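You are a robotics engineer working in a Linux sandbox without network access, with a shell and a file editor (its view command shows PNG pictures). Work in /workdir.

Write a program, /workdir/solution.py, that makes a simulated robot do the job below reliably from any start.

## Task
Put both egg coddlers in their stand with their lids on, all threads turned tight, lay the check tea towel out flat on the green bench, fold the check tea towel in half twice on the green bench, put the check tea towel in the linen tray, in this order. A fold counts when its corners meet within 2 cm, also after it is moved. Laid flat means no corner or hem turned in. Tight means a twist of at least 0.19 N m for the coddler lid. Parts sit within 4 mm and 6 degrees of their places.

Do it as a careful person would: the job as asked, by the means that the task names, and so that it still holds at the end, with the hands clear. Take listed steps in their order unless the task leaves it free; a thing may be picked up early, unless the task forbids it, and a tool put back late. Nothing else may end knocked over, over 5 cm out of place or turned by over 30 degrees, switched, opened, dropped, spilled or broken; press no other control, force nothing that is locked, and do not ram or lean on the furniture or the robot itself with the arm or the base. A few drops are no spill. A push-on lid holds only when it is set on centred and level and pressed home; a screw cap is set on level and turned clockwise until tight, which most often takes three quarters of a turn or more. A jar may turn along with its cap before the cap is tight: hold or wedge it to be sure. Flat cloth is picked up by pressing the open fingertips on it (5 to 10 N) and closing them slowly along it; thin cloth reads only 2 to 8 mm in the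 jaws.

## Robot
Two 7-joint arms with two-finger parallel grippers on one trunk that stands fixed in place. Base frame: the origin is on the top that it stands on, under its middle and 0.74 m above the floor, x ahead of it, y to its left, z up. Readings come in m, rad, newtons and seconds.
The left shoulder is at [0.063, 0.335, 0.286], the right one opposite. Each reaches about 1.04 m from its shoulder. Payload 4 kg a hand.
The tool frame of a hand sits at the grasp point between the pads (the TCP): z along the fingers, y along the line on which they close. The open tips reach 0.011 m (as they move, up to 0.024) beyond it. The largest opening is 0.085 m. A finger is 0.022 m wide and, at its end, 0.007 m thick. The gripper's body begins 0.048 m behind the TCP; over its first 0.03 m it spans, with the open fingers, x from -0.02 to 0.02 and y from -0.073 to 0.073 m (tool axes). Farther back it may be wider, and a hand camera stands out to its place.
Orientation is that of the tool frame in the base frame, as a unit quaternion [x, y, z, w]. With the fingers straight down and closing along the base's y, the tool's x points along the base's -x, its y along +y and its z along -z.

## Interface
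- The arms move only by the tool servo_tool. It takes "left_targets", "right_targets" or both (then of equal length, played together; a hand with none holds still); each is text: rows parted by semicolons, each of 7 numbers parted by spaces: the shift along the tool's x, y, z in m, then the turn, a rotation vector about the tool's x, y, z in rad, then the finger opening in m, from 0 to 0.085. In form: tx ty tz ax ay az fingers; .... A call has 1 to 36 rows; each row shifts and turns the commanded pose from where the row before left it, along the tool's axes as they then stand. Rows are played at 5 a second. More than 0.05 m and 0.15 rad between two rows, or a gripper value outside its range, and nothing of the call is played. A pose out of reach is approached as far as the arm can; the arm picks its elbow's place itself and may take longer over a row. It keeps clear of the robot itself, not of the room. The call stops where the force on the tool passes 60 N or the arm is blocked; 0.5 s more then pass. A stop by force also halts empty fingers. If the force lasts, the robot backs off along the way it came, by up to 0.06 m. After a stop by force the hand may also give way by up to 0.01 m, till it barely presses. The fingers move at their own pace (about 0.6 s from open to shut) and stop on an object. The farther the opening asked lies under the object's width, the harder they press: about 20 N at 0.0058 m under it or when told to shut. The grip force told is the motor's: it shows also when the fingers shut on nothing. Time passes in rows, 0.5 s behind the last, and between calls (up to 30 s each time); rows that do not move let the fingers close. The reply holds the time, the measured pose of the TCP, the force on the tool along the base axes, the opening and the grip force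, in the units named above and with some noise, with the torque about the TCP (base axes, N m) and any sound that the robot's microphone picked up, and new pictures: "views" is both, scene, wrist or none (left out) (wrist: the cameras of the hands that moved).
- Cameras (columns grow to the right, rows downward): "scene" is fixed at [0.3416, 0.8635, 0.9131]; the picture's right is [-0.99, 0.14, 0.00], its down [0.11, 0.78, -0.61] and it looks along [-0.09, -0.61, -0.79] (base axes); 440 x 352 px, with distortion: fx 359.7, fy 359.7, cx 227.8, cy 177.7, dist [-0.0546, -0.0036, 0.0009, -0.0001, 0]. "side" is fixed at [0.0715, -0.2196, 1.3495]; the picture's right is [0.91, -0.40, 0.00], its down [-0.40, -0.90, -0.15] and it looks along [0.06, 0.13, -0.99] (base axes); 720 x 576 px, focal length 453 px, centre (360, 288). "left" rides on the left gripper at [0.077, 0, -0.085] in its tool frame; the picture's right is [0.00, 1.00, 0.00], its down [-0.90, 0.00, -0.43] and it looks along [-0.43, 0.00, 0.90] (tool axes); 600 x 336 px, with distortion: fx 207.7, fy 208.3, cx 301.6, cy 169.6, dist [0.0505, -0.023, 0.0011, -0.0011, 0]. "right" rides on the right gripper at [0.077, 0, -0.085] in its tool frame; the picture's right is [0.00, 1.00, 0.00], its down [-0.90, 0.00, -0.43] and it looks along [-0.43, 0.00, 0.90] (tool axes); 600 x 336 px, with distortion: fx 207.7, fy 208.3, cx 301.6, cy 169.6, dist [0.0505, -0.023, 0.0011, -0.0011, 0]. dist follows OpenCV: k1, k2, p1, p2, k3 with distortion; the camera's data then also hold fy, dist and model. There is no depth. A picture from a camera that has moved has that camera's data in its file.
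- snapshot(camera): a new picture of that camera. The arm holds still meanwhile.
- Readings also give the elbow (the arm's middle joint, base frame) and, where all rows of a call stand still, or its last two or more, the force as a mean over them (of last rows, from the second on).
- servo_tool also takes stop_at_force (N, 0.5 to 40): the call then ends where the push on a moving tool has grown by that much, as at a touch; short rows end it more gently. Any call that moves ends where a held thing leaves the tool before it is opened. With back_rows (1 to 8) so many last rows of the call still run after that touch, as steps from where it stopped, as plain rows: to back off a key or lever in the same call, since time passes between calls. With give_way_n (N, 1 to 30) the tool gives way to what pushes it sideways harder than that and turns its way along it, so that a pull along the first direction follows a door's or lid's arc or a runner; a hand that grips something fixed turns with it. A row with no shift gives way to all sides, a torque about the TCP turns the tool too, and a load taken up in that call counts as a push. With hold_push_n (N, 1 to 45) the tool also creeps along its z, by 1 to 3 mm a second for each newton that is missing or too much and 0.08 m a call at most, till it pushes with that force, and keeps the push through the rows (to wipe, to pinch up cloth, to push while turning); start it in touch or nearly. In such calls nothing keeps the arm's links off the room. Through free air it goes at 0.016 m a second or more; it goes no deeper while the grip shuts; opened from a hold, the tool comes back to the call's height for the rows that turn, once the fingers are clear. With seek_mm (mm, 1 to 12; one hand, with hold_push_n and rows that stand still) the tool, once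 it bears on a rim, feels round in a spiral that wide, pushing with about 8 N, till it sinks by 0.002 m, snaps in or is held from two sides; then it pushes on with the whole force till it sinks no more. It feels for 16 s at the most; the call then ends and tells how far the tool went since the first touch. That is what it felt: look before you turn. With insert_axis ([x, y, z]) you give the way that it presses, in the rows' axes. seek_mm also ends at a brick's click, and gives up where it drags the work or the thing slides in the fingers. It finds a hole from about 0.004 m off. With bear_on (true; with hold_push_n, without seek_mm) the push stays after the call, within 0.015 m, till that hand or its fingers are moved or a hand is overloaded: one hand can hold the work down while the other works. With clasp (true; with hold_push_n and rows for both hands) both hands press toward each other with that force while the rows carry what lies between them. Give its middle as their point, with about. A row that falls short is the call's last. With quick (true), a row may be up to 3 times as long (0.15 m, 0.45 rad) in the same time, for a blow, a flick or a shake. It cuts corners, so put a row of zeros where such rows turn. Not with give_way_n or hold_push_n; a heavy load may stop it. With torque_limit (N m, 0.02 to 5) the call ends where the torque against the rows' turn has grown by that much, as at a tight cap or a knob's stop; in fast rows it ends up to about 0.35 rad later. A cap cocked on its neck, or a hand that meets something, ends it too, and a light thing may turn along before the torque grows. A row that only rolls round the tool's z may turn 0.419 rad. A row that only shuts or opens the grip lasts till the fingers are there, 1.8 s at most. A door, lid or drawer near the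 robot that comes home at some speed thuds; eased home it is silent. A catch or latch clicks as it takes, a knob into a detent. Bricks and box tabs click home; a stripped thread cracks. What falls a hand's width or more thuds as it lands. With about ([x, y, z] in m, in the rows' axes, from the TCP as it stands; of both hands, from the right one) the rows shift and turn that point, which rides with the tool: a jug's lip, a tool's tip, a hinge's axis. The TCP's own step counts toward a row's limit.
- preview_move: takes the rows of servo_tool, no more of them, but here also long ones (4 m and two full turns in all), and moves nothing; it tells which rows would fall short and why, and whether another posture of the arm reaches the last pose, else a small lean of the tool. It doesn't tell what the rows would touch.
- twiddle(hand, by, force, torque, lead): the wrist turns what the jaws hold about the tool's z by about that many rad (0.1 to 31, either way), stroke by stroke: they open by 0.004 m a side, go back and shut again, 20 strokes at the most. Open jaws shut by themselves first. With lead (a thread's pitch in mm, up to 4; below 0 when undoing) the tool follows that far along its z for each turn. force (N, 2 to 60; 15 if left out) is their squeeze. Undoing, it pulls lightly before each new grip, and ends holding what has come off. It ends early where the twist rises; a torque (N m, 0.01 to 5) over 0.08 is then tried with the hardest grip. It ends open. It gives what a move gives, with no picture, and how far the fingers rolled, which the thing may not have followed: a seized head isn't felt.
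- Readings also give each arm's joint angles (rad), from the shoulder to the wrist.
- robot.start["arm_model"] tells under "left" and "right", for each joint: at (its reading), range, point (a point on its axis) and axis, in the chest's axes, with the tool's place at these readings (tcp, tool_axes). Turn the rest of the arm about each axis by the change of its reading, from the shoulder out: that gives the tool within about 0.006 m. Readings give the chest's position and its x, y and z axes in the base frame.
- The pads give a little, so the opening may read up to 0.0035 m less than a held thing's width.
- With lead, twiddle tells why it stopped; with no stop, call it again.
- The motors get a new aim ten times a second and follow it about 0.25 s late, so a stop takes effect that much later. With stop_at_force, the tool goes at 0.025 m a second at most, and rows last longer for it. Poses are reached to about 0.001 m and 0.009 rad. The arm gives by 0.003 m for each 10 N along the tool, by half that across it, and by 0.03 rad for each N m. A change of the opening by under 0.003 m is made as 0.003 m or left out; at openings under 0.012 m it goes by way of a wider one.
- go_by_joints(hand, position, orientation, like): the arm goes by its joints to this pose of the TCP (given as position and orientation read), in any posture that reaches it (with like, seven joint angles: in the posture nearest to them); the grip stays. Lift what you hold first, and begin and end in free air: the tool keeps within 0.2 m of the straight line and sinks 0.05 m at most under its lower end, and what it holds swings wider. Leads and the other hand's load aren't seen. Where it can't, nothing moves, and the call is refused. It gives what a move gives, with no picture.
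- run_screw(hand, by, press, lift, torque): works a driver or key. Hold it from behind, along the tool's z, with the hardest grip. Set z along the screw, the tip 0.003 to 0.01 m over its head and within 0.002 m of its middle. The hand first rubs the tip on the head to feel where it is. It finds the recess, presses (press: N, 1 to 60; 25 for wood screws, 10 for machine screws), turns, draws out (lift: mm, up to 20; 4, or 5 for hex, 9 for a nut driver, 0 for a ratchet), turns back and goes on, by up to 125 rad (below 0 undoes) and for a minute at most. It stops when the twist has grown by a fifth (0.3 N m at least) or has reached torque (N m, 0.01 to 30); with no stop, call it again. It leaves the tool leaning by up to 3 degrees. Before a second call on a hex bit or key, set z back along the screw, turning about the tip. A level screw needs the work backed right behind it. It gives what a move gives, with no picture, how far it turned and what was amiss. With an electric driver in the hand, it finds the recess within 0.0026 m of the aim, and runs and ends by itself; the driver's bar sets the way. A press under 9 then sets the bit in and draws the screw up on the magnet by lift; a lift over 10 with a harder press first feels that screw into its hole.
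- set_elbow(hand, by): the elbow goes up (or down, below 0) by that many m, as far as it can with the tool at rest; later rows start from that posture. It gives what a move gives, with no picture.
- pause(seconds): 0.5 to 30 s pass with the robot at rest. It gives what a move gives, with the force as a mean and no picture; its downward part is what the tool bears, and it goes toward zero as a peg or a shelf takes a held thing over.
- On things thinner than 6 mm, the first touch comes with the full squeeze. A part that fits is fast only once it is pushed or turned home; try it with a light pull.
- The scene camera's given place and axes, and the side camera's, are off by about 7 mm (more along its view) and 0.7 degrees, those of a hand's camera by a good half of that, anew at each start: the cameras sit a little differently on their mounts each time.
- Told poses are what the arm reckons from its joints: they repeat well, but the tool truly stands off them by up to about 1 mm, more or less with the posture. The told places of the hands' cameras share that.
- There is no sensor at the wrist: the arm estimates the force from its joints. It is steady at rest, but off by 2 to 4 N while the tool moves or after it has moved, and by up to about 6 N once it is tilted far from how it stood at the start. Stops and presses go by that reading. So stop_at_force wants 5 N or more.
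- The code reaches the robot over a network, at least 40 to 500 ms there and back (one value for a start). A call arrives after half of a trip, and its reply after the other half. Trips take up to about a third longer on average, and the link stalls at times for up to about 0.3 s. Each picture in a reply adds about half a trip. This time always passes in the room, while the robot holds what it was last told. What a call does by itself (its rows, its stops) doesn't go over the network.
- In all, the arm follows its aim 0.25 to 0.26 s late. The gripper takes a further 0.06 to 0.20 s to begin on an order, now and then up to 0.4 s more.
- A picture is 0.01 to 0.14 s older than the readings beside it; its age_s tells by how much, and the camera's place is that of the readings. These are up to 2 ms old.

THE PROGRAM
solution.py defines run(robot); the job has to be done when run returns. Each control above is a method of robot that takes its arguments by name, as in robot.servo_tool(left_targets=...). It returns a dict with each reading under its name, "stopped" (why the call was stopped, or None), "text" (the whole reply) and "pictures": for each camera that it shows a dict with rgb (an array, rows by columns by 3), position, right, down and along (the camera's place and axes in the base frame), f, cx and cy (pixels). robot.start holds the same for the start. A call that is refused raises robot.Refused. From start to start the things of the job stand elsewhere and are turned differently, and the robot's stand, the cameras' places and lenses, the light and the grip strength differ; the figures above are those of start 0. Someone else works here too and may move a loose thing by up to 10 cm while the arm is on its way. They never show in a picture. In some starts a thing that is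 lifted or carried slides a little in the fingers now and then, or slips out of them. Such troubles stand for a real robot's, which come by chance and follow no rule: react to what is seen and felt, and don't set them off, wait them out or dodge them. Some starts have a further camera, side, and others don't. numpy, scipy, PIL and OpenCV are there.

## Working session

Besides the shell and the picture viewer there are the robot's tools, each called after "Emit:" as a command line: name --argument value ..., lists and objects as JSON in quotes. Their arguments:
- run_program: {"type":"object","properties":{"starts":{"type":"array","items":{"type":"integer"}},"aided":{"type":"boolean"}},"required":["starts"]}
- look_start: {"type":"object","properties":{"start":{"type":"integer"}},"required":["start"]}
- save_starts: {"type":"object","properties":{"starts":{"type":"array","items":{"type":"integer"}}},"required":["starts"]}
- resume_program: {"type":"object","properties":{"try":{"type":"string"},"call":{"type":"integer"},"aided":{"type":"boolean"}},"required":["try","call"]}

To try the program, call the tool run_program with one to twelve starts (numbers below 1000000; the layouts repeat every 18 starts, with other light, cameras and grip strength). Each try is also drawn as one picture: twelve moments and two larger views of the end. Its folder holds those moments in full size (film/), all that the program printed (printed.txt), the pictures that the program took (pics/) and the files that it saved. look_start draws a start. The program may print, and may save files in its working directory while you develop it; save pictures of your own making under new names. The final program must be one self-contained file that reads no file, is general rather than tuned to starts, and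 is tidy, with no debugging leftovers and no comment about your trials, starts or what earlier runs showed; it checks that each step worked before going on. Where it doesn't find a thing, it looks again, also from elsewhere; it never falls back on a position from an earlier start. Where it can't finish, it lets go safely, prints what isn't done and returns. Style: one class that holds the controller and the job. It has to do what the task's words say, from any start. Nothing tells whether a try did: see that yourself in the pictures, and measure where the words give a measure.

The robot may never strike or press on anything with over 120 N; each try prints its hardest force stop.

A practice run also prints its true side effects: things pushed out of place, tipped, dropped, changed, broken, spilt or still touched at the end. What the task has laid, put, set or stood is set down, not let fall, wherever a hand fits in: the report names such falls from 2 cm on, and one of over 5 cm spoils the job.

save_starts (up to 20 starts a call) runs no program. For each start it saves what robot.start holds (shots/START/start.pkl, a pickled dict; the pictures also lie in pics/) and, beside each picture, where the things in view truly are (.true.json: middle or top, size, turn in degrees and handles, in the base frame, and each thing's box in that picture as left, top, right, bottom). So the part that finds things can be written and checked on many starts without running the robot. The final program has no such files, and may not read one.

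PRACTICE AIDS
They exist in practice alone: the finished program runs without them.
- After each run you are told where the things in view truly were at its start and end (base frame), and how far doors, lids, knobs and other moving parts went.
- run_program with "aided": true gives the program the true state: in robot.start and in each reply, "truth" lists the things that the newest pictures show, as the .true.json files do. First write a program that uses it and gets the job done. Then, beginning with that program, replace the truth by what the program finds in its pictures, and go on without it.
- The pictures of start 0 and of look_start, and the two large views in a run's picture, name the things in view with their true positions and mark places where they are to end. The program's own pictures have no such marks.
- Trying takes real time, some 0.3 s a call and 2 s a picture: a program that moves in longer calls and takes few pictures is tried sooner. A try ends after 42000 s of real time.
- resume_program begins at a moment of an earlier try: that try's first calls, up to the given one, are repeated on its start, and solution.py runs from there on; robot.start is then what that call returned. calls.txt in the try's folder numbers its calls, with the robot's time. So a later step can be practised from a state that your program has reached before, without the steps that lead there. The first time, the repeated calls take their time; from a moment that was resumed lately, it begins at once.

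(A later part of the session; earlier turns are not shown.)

```bash
cd /workdir && wc -l src/*.py && ls dev
```

```text
  160 src/00_head.py
  260 src/10_motion.py
  317 src/20_camera.py
  274 src/30_coddlers.py
   87 src/40_seeing.py
  241 src/45_cloth.py
  359 src/50_towel.py
   21 src/90_run.py
 1719 total
base.py
bz.sh
cam.py
crop.py
data.py
devbase.py
e1.py
e2.py
e3.py
e4.py
e5.py
e6.py
e7.py
ed.py
fake.py
fit.py
kin0.py
layouts.py
mk.py
model.py
off.py
old40.txt
old40b.txt
rc.py
rep.sh
show.sh
states.py
t1.py
t4.py
t6.py
t7.py
t8.py
top.py
tops.py
v1.py
x1.py
x2.py
x3.py
x4.py
x5.py
x6.py
x7.py
x8.py
x9.py
xc.py
y1.py
y2.py
y3.py
z1.py
z2.py
z3.py
z4.py
z5.py
z6.py
z7.py
zz.py
```

```bash
cd /workdir && cat src/00_head.py src/10_motion.py
```

```text
"""Close two egg coddlers and stand them in their stand; spread, fold and stow a tea towel.

A pose is the vector (x, y, z, yaw, tilt, roll). The hand camera sits on the side that yaw points to;
a positive tilt swings the fingers from straight down toward that side, a positive roll to its left.
"""
import cv2
import numpy as np
from scipy import ndimage, optimize
from scipy.spatial.transform import Rotation

HANDS = ("left", "right")
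OPEN = 0.085
TO_WRIST = 0.31
SHOULDER = 0.286
MAST = ((0.0, 0.0, 0.025, 2.0), (0.0, 0.0, 0.055, 0.12))   # upright cylinders: x, y, radius, top

BENCH_DEPTH = 0.68
CELL = 0.004                        # grain of the maps of the bench
SURVEY = (((0.32, 0.14, 0.33, -1.57, 0.2), (0.4, 0.3, 0.33, 0, 0.15), (0.3, 0.3, 0.33, 1.57, 0.3),
           (0.24, 0.54, 0.33, 1.57, 0.15)),
          ((0.12, 0.62, 0.25, 1.57, 0), (0.42, 0.5, 0.25, 0, 0.1), (0.42, 0.1, 0.25, 0, 0.1)),
          ((0.3, 0.5, 0.22, 0.8, -0.1), (0.28, 0.12, 0.22, -0.8, -0.1), (0.36, -0.12, 0.3, -1.57, 0.3)))

WELL, WELL_FLOOR = 0.036, 0.012     # a well's distance from the stand's middle, and its floor
LID_RESTS = 0.0525                  # height of a lid's lower edge while it rests loose on a jar
SEATED = 0.0897                     # the TCP is below this while it presses on a lid that is home
FEEL = 0.001 * np.array([(0, 0), (3, 0), (-3, 0), (0, 3), (0, -3), (6, 0), (-6, 0), (9, 0), (-9, 0)])
SWEEP = 5.4                         # turn of one screwing stroke
BULK = {"jar": [(0.027, 0.058)], "lid": [(0.029, 0.013), (0.012, 0.035)],
        "coddler": [(0.029, 0.063), (0.012, 0.085)]}                      # radius and top
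GRIPS = {"jar": (0.053, 0.028), "lid": (0.0236, 0.0155), "coddler": (0.0236, 0.065)}   # width, height of tips

LONG, SHORT = 0.432, 0.314          # the towel's sides
FINE = 0.002                        # grain of the map of the towel
TIP = 0.026                         # height of the TCP while the fingertips stand on cloth
BITE = 0.031                        # how far from a hem it is pinched
SKEW, JUT = 0.31, 0.049             # folded once, it lies this much askew, a corner this far over the bench's edge
SLANT = 0.87                        # roll of a hand that takes a jutting corner
TRAY = np.array([0.1375, 0.1075])   # half of the tray's length and width


def wrap(angle):
    return (angle + np.pi) % (2 * np.pi) - np.pi


def heading(angle):
    return np.stack([np.cos(angle), np.sin(angle)], -1)


def bearing(vector):
    return np.arctan2(vector[..., 1], vector[..., 0])


def norm(vector):
    return np.linalg.norm(vector, axis=-1)


def unit(vector):
    return vector / norm(vector)[..., None]


def tool_axes(pose):
    """The tool's x, y and z as the columns of a matrix, for one pose or an array of them."""
    c, s = np.cos(pose[..., 3]), np.sin(pose[..., 3])
    ct, st = np.cos(pose[..., 4]), np.sin(pose[..., 4])
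    x, y, z = (np.stack(axis, -1) for axis in ((ct * c, ct * s, st), (s, -c, 0 * c), (st * c, st * s, -ct)))
    cr, sr = np.cos(pose[..., 5:]), np.sin(pose[..., 5:])
    return np.stack([x, cr * y + sr * z, cr * z - sr * y], -1)


def stance(place, z=0.0, yaw=0.0, tilt=0.0):
    """The pose, or the poses, at these places."""
    place = np.asarray(place, float)
    return np.stack(np.broadcast_arrays(place[..., 0], place[..., 1], z, yaw, tilt, 0), -1)


def leftward(vector):
    return vector[..., ::-1] * [-1, 1]


def raised(pose, by):
    return pose + stance((0, 0), by)


def at_height(pose, z):
    pose = np.array(pose, float)
    pose[..., 2] = z
    return pose


def blend(start, end, steps):
    """Evenly spaced states after start, up to end, along the last axis but one."""
    share = np.linspace(0, 1, steps + 1)[1:, None]
    return start[..., None, :] + share * (end - start)[..., None, :]


def tip_reach(gap):
    """How far the fingertips stand beyond the TCP at this opening."""
    return np.interp(gap, [0, 0.035, 0.058, OPEN], [0.027, 0.0255, 0.021, 0.012])


def hand_balls(gap):
    """Balls (x, y, z, radius) in the tool frame that cover the hand; the first two are the tips."""
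    tip, half = tip_reach(gap), gap / 2
    pairs = [(0, half + 0.002, tip - 0.008, 0.008), (0, half + 0.005, tip - 0.026, 0.012),
             (0, half + 0.012, -0.035, 0.017), (0, max(half + 0.01, 0.04), -0.065, 0.021),
             (0, 0.015, -0.115, 0.04), (0.085, 0.033, -0.097, 0.022)]
    middle = [(0.08, 0, -0.097, 0.022), (0, 0, -0.07, 0.022)]
    middle += [(0, 0, -back, 0.047) for back in (0.16, 0.21, 0.26, TO_WRIST)]
    return np.array([(x, side * y, z, r) for x, y, z, r in pairs for side in (1, -1)] + middle)


def cylinder_gap(balls, cylinders):
    """Distances between balls (..., 4) and upright cylinders (n, 4), as (..., n)."""
    across = norm(balls[..., None, :2] - cylinders[:, :2]) - cylinders[:, 2]
    above = balls[..., None, 2] - cylinders[:, 3]
    outside = np.hypot(np.maximum(across, 0), np.maximum(above, 0))
    return outside + np.minimum(np.maximum(across, above), 0) - balls[..., None, 3]


def grid(x0, x1, y0, y1, cell):
    """Places on the bench as a picture: rows run along x and columns along y."""
    return np.stack(np.meshgrid(np.arange(x0, x1, cell), np.arange(y0, y1, cell), indexing="ij"), -1)


def sample(image, pixels):
    return cv2.remap(image, pixels, None, cv2.INTER_LINEAR)


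def largest(mask, weights=1):
    """The connected part of a mask that holds the most weight."""
    labels, count = ndimage.label(mask)
    sums = ndimage.sum_labels(mask * weights, labels, np.arange(count + 1))
    return (labels == np.argmax(sums)) & mask


def summit(values):
    """Row and column of the highest value, to a fraction, and that value (0 if it lies on the edge)."""
    row, column = np.unravel_index(np.argmax(values), values.shape)
    if not (0 < row < values.shape[0] - 1 and 0 < column < values.shape[1] - 1):
        return np.array([row, column], float), 0.0
    lines = np.array([values[row - 1:row + 2, column], values[row, column - 1:column + 2]])
    return [row, column] + lines @ (-0.5, 0, 0.5) / (lines @ (-1, 2, -1) + 1e-9), values[row, column]


def body(*rings, core=(0, 0)):
    """Points of a convex body: level rings (radius, height), drawn out round a core of these half sizes."""
    out = heading((np.arange(32) + 0.5) * np.pi / 16)
    return np.vstack([np.c_[radius * out + np.sign(out) * core, np.full(32, z)] for radius, z in rings])


SHAPES = {"jar": body((0.0268, 0.02), (0.0268, 0.046), (0.0244, 0.0562)),
          "lid": body((0.028, 0.011), (0.0095, 0.0335)),
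          "coddler": body((0.0268, 0.02), (0.0268, 0.046), (0.028, 0.061), (0.0095, 0.0835)),
          "stand": body((0.0305, 0.001), (0.0305, 0.0105), core=(0.0405, 0.005)),
          "tray": body((0.013, 0.001), (0.013, 0.027), core=(0.126, 0.095))}
LOOKS = {"jar": ("grey", 0.046), "lid": ("grey", 0.011), "coddler": ("grey", 0.058),
         "stand": ("brown", 0.01), "tray": ("tan", 0.025)}   # the layer that shows a thing, height of its outline


class Job:
    """The controller of the two arms, and the job that they do."""

    def __init__(self, robot):
        self.robot = robot
        self.now = dict(robot.start)
        self.grip = {hand: OPEN for hand in HANDS}
        chest = np.array(self.now["chest position"])
        self.arms = {}
        for hand in HANDS:
            arm = {key: np.array(value, float) for key, value in robot.start["arm_model"][hand].items()}
            arm["point"] += chest
            arm["tcp"] += chest
            arm["axis"] /= norm(arm["axis"])[:, None]
            arm["tool_axes"] = Rotation.from_matrix(arm["tool_axes"].T).as_matrix()
            self.arms[hand] = arm
        self.base = {hand: self.arms[hand]["point"][0, :2] for hand in HANDS}
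        self.mount = {hand: np.zeros(6) for hand in HANDS}
        self.bench = {"back": -0.1, "front": 0.7}
        self.things, self.settled, self.cloth, self.overview = [], [], np.zeros((0, 2)), []
        self.taken = self.towel = self.tray_home = self.folds = None
        self.lane, self.lane_clear, self.misses = 0.0, False, 0
        self.chance = np.random.default_rng(0)

    # ------------------------------------------------------------------ readings and rows

    def call(self, control, **arguments):
        try:
            reply = getattr(self.robot, control)(**arguments)
        except self.robot.Refused as refusal:
            raise RuntimeError(f"the robot refused {control}: {refusal}") from refusal
        self.now.update(reply)
        return reply

    def pose(self, hand):
        axes = Rotation.from_quat(self.now[hand + "_orientation"]).as_matrix()
        return np.r_[self.now[hand + "_position"], bearing(axes[:, 0]), np.arcsin(axes[2, 0]),
                     np.arctan2(-axes[2, 1], -axes[2, 2])]

    def gap(self, hand):
        return self.now[hand + "_finger_gap"]

    def play(self, paths, grips=None, **options):
        """Play one row for each pose of the hands' paths. Returns why it stopped, or None."""
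        texts = {}
        for hand, path in paths.items():
            places = np.vstack([self.now[hand + "_position"], path[:, :3]])
            turns = Rotation.concatenate([Rotation.from_quat(self.now[hand + "_orientation"]),
                                          Rotation.from_matrix(tool_axes(path))])
            back = turns[:-1].inv()
            openings = np.broadcast_to((grips or {}).get(hand, self.grip[hand]), len(path))
            rows = np.c_[back.apply(np.diff(places, axis=0)), (back * turns[1:]).as_rotvec(), openings]
            texts[hand] = [" ".join(f"{value:.5f}" for value in row) for row in rows]
            self.grip[hand] = float(openings[-1])
        for first in range(0, len(path), 36):
            targets = {hand + "_targets": "; ".join(rows[first:first + 36]) for hand, rows in texts.items()}
            stopped = self.call("servo_tool", **targets, **options)["stopped"]
            if stopped:
                return stopped
        return None

    def roll(self, hand, turns, grips, **options):
        """Rows that stay in place and only roll about the fingers or work them."""
        turns, grips = np.broadcast_arrays(turns, grips)
        self.grip[hand] = float(grips[-1])
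        rows = "; ".join(f"0 0 0 0 0 {turn:.4f} {grip:.4f}" for turn, grip in zip(turns, grips))
        return self.call("servo_tool", **{hand + "_targets": rows}, **options)["stopped"]

    def fingers(self, hand, opening):
        self.roll(hand, [0], opening)
        return self.gap(hand)

    def paced(self, corners, step=0.042, ease=False):
        """Rows along the lines through the hands' corners, all hands keeping time."""
        lines = {}
        for hand, way in corners.items():
            lines[hand] = np.vstack([self.pose(hand), way])
            lines[hand][0, 3] = lines[hand][1, 3] - wrap(lines[hand][1, 3] - lines[hand][0, 3])
        moves = np.stack([np.diff(line, axis=0) for line in lines.values()])
        effort = np.maximum(norm(moves[..., :3]) / step, norm(moves[..., 3:]) / 0.135).max(0)
        clock = np.r_[0, np.cumsum(effort + 1e-6)]
        share = np.linspace(0, 1, int(clock[-1] * (1.5 if ease else 1)) + 2)[1:]
        ticks = clock[-1] * (share ** 2 * (3 - 2 * share) if ease else share)
        return {hand: np.stack([np.interp(ticks, clock, column) for column in line.T], -1)
                for hand, line in lines.items()}

    def move(self, hand, way, grip=None, step=0.042, **options):
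        """Go in straight lines through one pose or several. Returns why it stopped, or None."""
        return self.play(self.paced({hand: way}, step), None if grip is None else {hand: grip}, **options)

    def go(self, hand, way, **options):
        """A move through free air, which has to arrive."""
        stopped = self.move(hand, way, **options)
        if stopped or norm(self.pose(hand)[:3] - np.atleast_2d(way)[-1, :3]) > 0.012:
            raise RuntimeError(f"the {hand} hand did not arrive: {stopped or 'out of reach'}")

    # ------------------------------------------------------------------ planning

    def chain(self, hand, angles):
        """Joint points, joint axes, TCP and tool axes for a batch of joint angles."""
        arm = self.arms[hand]
        turn, shift = np.tile(np.eye(3), (len(angles), 1, 1)), np.zeros((len(angles), 3))
        points, axes = [], []
        for point, axis, angle in zip(arm["point"], arm["axis"], (angles - arm["at"]).T):
            points.append(turn @ point + shift)
            axes.append(turn @ axis)
            turn = turn @ Rotation.from_rotvec(angle[:, None] * axis).as_matrix()
            shift = points[-1] - turn @ point
        return np.stack(points, 1), np.stack(axes, 1), turn @ arm["tcp"] + shift, turn @ arm["tool_axes"]

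    def arm_balls(self, hand, angles, gap):
        """Balls that cover the hand, then the forearm, then the upper arm, in the base frame."""
        points, _, tcp, axes = self.chain(hand, angles)
        local = hand_balls(gap)
        centres = np.concatenate([tcp[:, None] + local[:, :3] @ axes.transpose(0, 2, 1),
                                  blend(points[:, 5], points[:, 3], 4), blend(points[:, 3], points[:, 1], 5)], 1)
        radii = np.r_[local[:, 3], [0.05] * 9]
        return np.concatenate([centres, np.broadcast_to(radii[:, None], centres.shape[:2] + (1,))], -1)

    def follow(self, hand, paths, angles=None):
        """Joint angles along a batch of paths, as the servo would find them, and what they miss by."""
        angles = np.broadcast_to(self.now[hand + "_joint angles"] if angles is None else angles, (len(paths), 7))
        course, misses, limits = [], [], self.arms[hand]["range"]
        for poses in paths.transpose(1, 0, 2):
            for _ in range(3):
                points, axes, tcp, turned = self.chain(hand, angles)
                twist = Rotation.from_matrix(tool_axes(poses) @ turned.transpose(0, 2, 1)).as_rotvec()
                error = np.c_[poses[:, :3] - tcp, twist]
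                slopes = np.concatenate([np.cross(axes, tcp[:, None] - points), axes], -1)
                square = slopes.transpose(0, 2, 1) @ slopes + 1e-4 * np.eye(6)
                ease = np.clip(angles, limits[:, 0] + 0.25, limits[:, 1] - 0.25) - angles
                rest = error[..., None] - slopes.transpose(0, 2, 1) @ ease[..., None]
                angles = angles + np.clip(ease + (slopes @ np.linalg.solve(square, rest))[..., 0], -0.4, 0.4)
            course.append(angles)
            misses.append(norm(error[:, :3]))
        return np.stack(course, 1), np.stack(misses, 1)

    def slack(self, hand, paths, gap=None, skip=(), angles=None, beside=None):
        """For each path, the least room (m) that it leaves to joint limits, the robot and the things.

        beside holds the joint angles of the other arm along the paths, if that moves too.
        """
        course, misses = self.follow(hand, paths, angles)
        limits = self.arms[hand]["range"]
        rooms = [0.12 * np.minimum(course - limits[:, 0], limits[:, 1] - course).min(-1),
                 0.12 * (course[..., 3] - 0.35), 0.05 - 10 * misses]
        balls = self.arm_balls(hand, course.reshape(-1, 7), self.grip[hand] if gap is None else gap)
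        balls = balls.reshape(course.shape[:2] + (-1, 4))
        other = HANDS[hand == "left"]
        fixed = np.array(MAST + ((*self.base[other], 0.05, 0.35),))
        rooms.append(cylinder_gap(balls, fixed).min((-1, -2)) - 0.012)
        rooms.append(cylinder_gap(balls[:, :, :-7], np.array([(*self.base[hand], 0.05, 0.35)])).min((-1, -2)) - 0.012)
        rooms.append((balls[..., 0] - balls[..., 3]).min(-1) - self.bench["back"] - 0.01)
        aloft = np.maximum(balls[..., 2] + 0.01, balls[..., 0] - self.bench["front"]) - balls[..., 3]
        rooms.append(aloft[..., 2:].min(-1))
        things = [cylinder for thing in self.things if not any(thing is one for one in skip)
                  for cylinder in self.cylinders(thing)]
        if things:
            rooms.append(2 * cylinder_gap(balls, np.array(things)).min((-1, -2)))
        if beside is None:
            theirs = self.arm_balls(other, np.array([self.now[other + "_joint angles"]]), self.grip[other])[0]
        else:
            theirs = self.arm_balls(other, beside.reshape(-1, 7), gap).reshape(course.shape[:2] + (1, -1, 4))
        apart = norm(balls[..., None, :3] - theirs[..., :3]) - balls[..., None, 3] - theirs[..., 3]
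        rooms = np.array(rooms + [apart.min((-1, -2)) - 0.012])
        if angles is None:      # a tight spot that the arm is in already must not keep it from leaving
            rooms -= np.minimum(rooms[..., :1] - 0.01, 0) * np.linspace(1, 0, rooms.shape[-1])
        return np.min(rooms, axis=(0, 2))

    def twist(self, hand, poses):
        """How far the hand is turned in these poses from the way that its arm points."""
        return wrap(poses[..., 3] - bearing(poses[..., :2] - self.base[hand]))

    def routes(self, hand, start, goals, over, varied=False):
        """Paths from start to the goals: up to the height over, round the arm's base, and down.

        Varied ones, but for the first, swerve to the arm's own side and time their parts by chance.
        """
        start, goals = np.broadcast_arrays(start, goals)
        ends = []
        for pose in (start, goals):
            away = pose[..., :2] - self.base[hand]
            ends.append(np.stack([norm(away), bearing(away), np.maximum(pose[..., 2], over),
                                  self.twist(hand, pose), pose[..., 4], pose[..., 5]], -1))
        share, swerve = np.linspace(0, 1, 17)[:, None], 0
        if varied:
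            amount = np.linspace(0, 1, len(goals))[:, None, None] ** 0.5
            late, early = 0.4 * amount * self.chance.random((2, len(goals), 1, 6))
            swerve = amount * self.chance.random(late.shape) * np.sin(np.pi * share)
            swerve *= (0.08, np.sign(self.base[hand][1]), 0.1, 0, 0, 0)
            share = np.clip((share - late) / (1 - late - early), 0, 1)
        polar = ends[0][..., None, :] + share * (ends[1] - ends[0])[..., None, :] + swerve
        arc = np.concatenate([self.base[hand] + polar[..., :1] * heading(polar[..., 1]), polar[..., 2:]], -1)
        arc[..., 3] += polar[..., 1]
        first, last = arc[..., 0, :], arc[..., -1, :]
        return np.concatenate([blend(at_height(first, start[..., 2]), first, 3), arc[..., 1:, :],
                               blend(last, at_height(last, goals[..., 2]), 5)], -2)

    def pick_route(self, hand, goals, over, gap=None, skip=(), merit=0.0):
        """The best of the routes to several goals that would all do, or None if none is free."""
        start = self.pose(hand)
        paths = self.routes(hand, start, goals, over)
        room = self.slack(hand, paths, gap, skip)
        turning = norm(paths[:, -1, 3:] - paths[:, 0, 3:])
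        best = np.argmax(np.minimum(room, 0.03) + np.where(room > 0, merit - 0.002 * turning, -1))
        return paths[best] if room[best] > 0 else None

    def elbow_up(self, hand, pose):
        """Joint angles that reach a pose with the elbow up."""
        azimuth, sense = bearing(pose[:2] - self.base[hand]), np.sign(self.arms[hand]["axis"][0, 2])
        seed = [sense * azimuth, 0.4, 0, 1.8, 0, 1.0, sense * wrap(pose[3] - azimuth)]
        return self.follow(hand, np.tile(pose, (1, 4, 1)), np.array(seed))[0][0, -1]

    def rest(self, hand):
        return stance(self.base[hand] + [0.32, 0], 0.33, 0, 0.15)

    def unwind(self, hand, pose):
        """Go by the joints to a pose in free air, into the posture with the elbow up."""
        self.call("go_by_joints", hand=hand, position=pose[:3].tolist(), like=self.elbow_up(hand, pose).tolist(),
                  orientation=Rotation.from_matrix(tool_axes(pose)).as_quat().tolist())

    def lift_elbow(self, hand, slump=0.01):
        """Bring an elbow that has swung sideways, and so sunk by more than slump, back up."""
        points = self.chain(hand, np.array([self.now[hand + "_joint angles"]]))[0][0]
        line = (points[5] - points[1]) / norm(points[5] - points[1])
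        out = points[3] - points[1] - line * (line @ (points[3] - points[1]))
        missing = norm(out) * norm(line[:2]) - out[2]
        if missing > slump:
            self.call("set_elbow", hand=hand, by=float(missing))

    def planned(self, hand, plan):
        """The path that plan() gives from here or, failing that, from a fresh posture."""
        self.lift_elbow(hand, 0.07)
        path = plan()
        if path is None:
            here = self.pose(hand)
            away = here[:2] - self.base[hand]
            fresh = stance(self.base[hand] + away * max(1, 0.32 / norm(away)), max(here[2], 0.22), bearing(away))
            self.move(hand, self.routes(hand, here, fresh, 0.22))
            self.unwind(hand, fresh)
            path = plan()
        return path

    def travel(self, hand, goals, grip=None, over=0.2, needed=True):
        """Take the empty hand through the air to one of these poses, the earlier ones preferred."""
        goals = np.atleast_2d(goals)
        if norm(self.pose(hand)[:3] - goals[0, :3]) < 0.005 and abs(wrap(self.pose(hand)[3] - goals[0, 3])) < 0.05:
            return True
        path = self.planned(hand, lambda: self.pick_route(hand, goals, over, grip, merit=-0.003 * np.arange(len(goals))))
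        if path is not None:
            self.go(hand, path, grip=grip)
        elif needed:
            raise RuntimeError(f"the {hand} hand finds no free way")
        return path is not None

    def park(self, hand):
        side = np.sign(self.base[hand][1])
        self.travel(hand, self.rest(hand) + stance((0, side * 0.05)), grip=OPEN)
        self.lift_elbow(hand)
```

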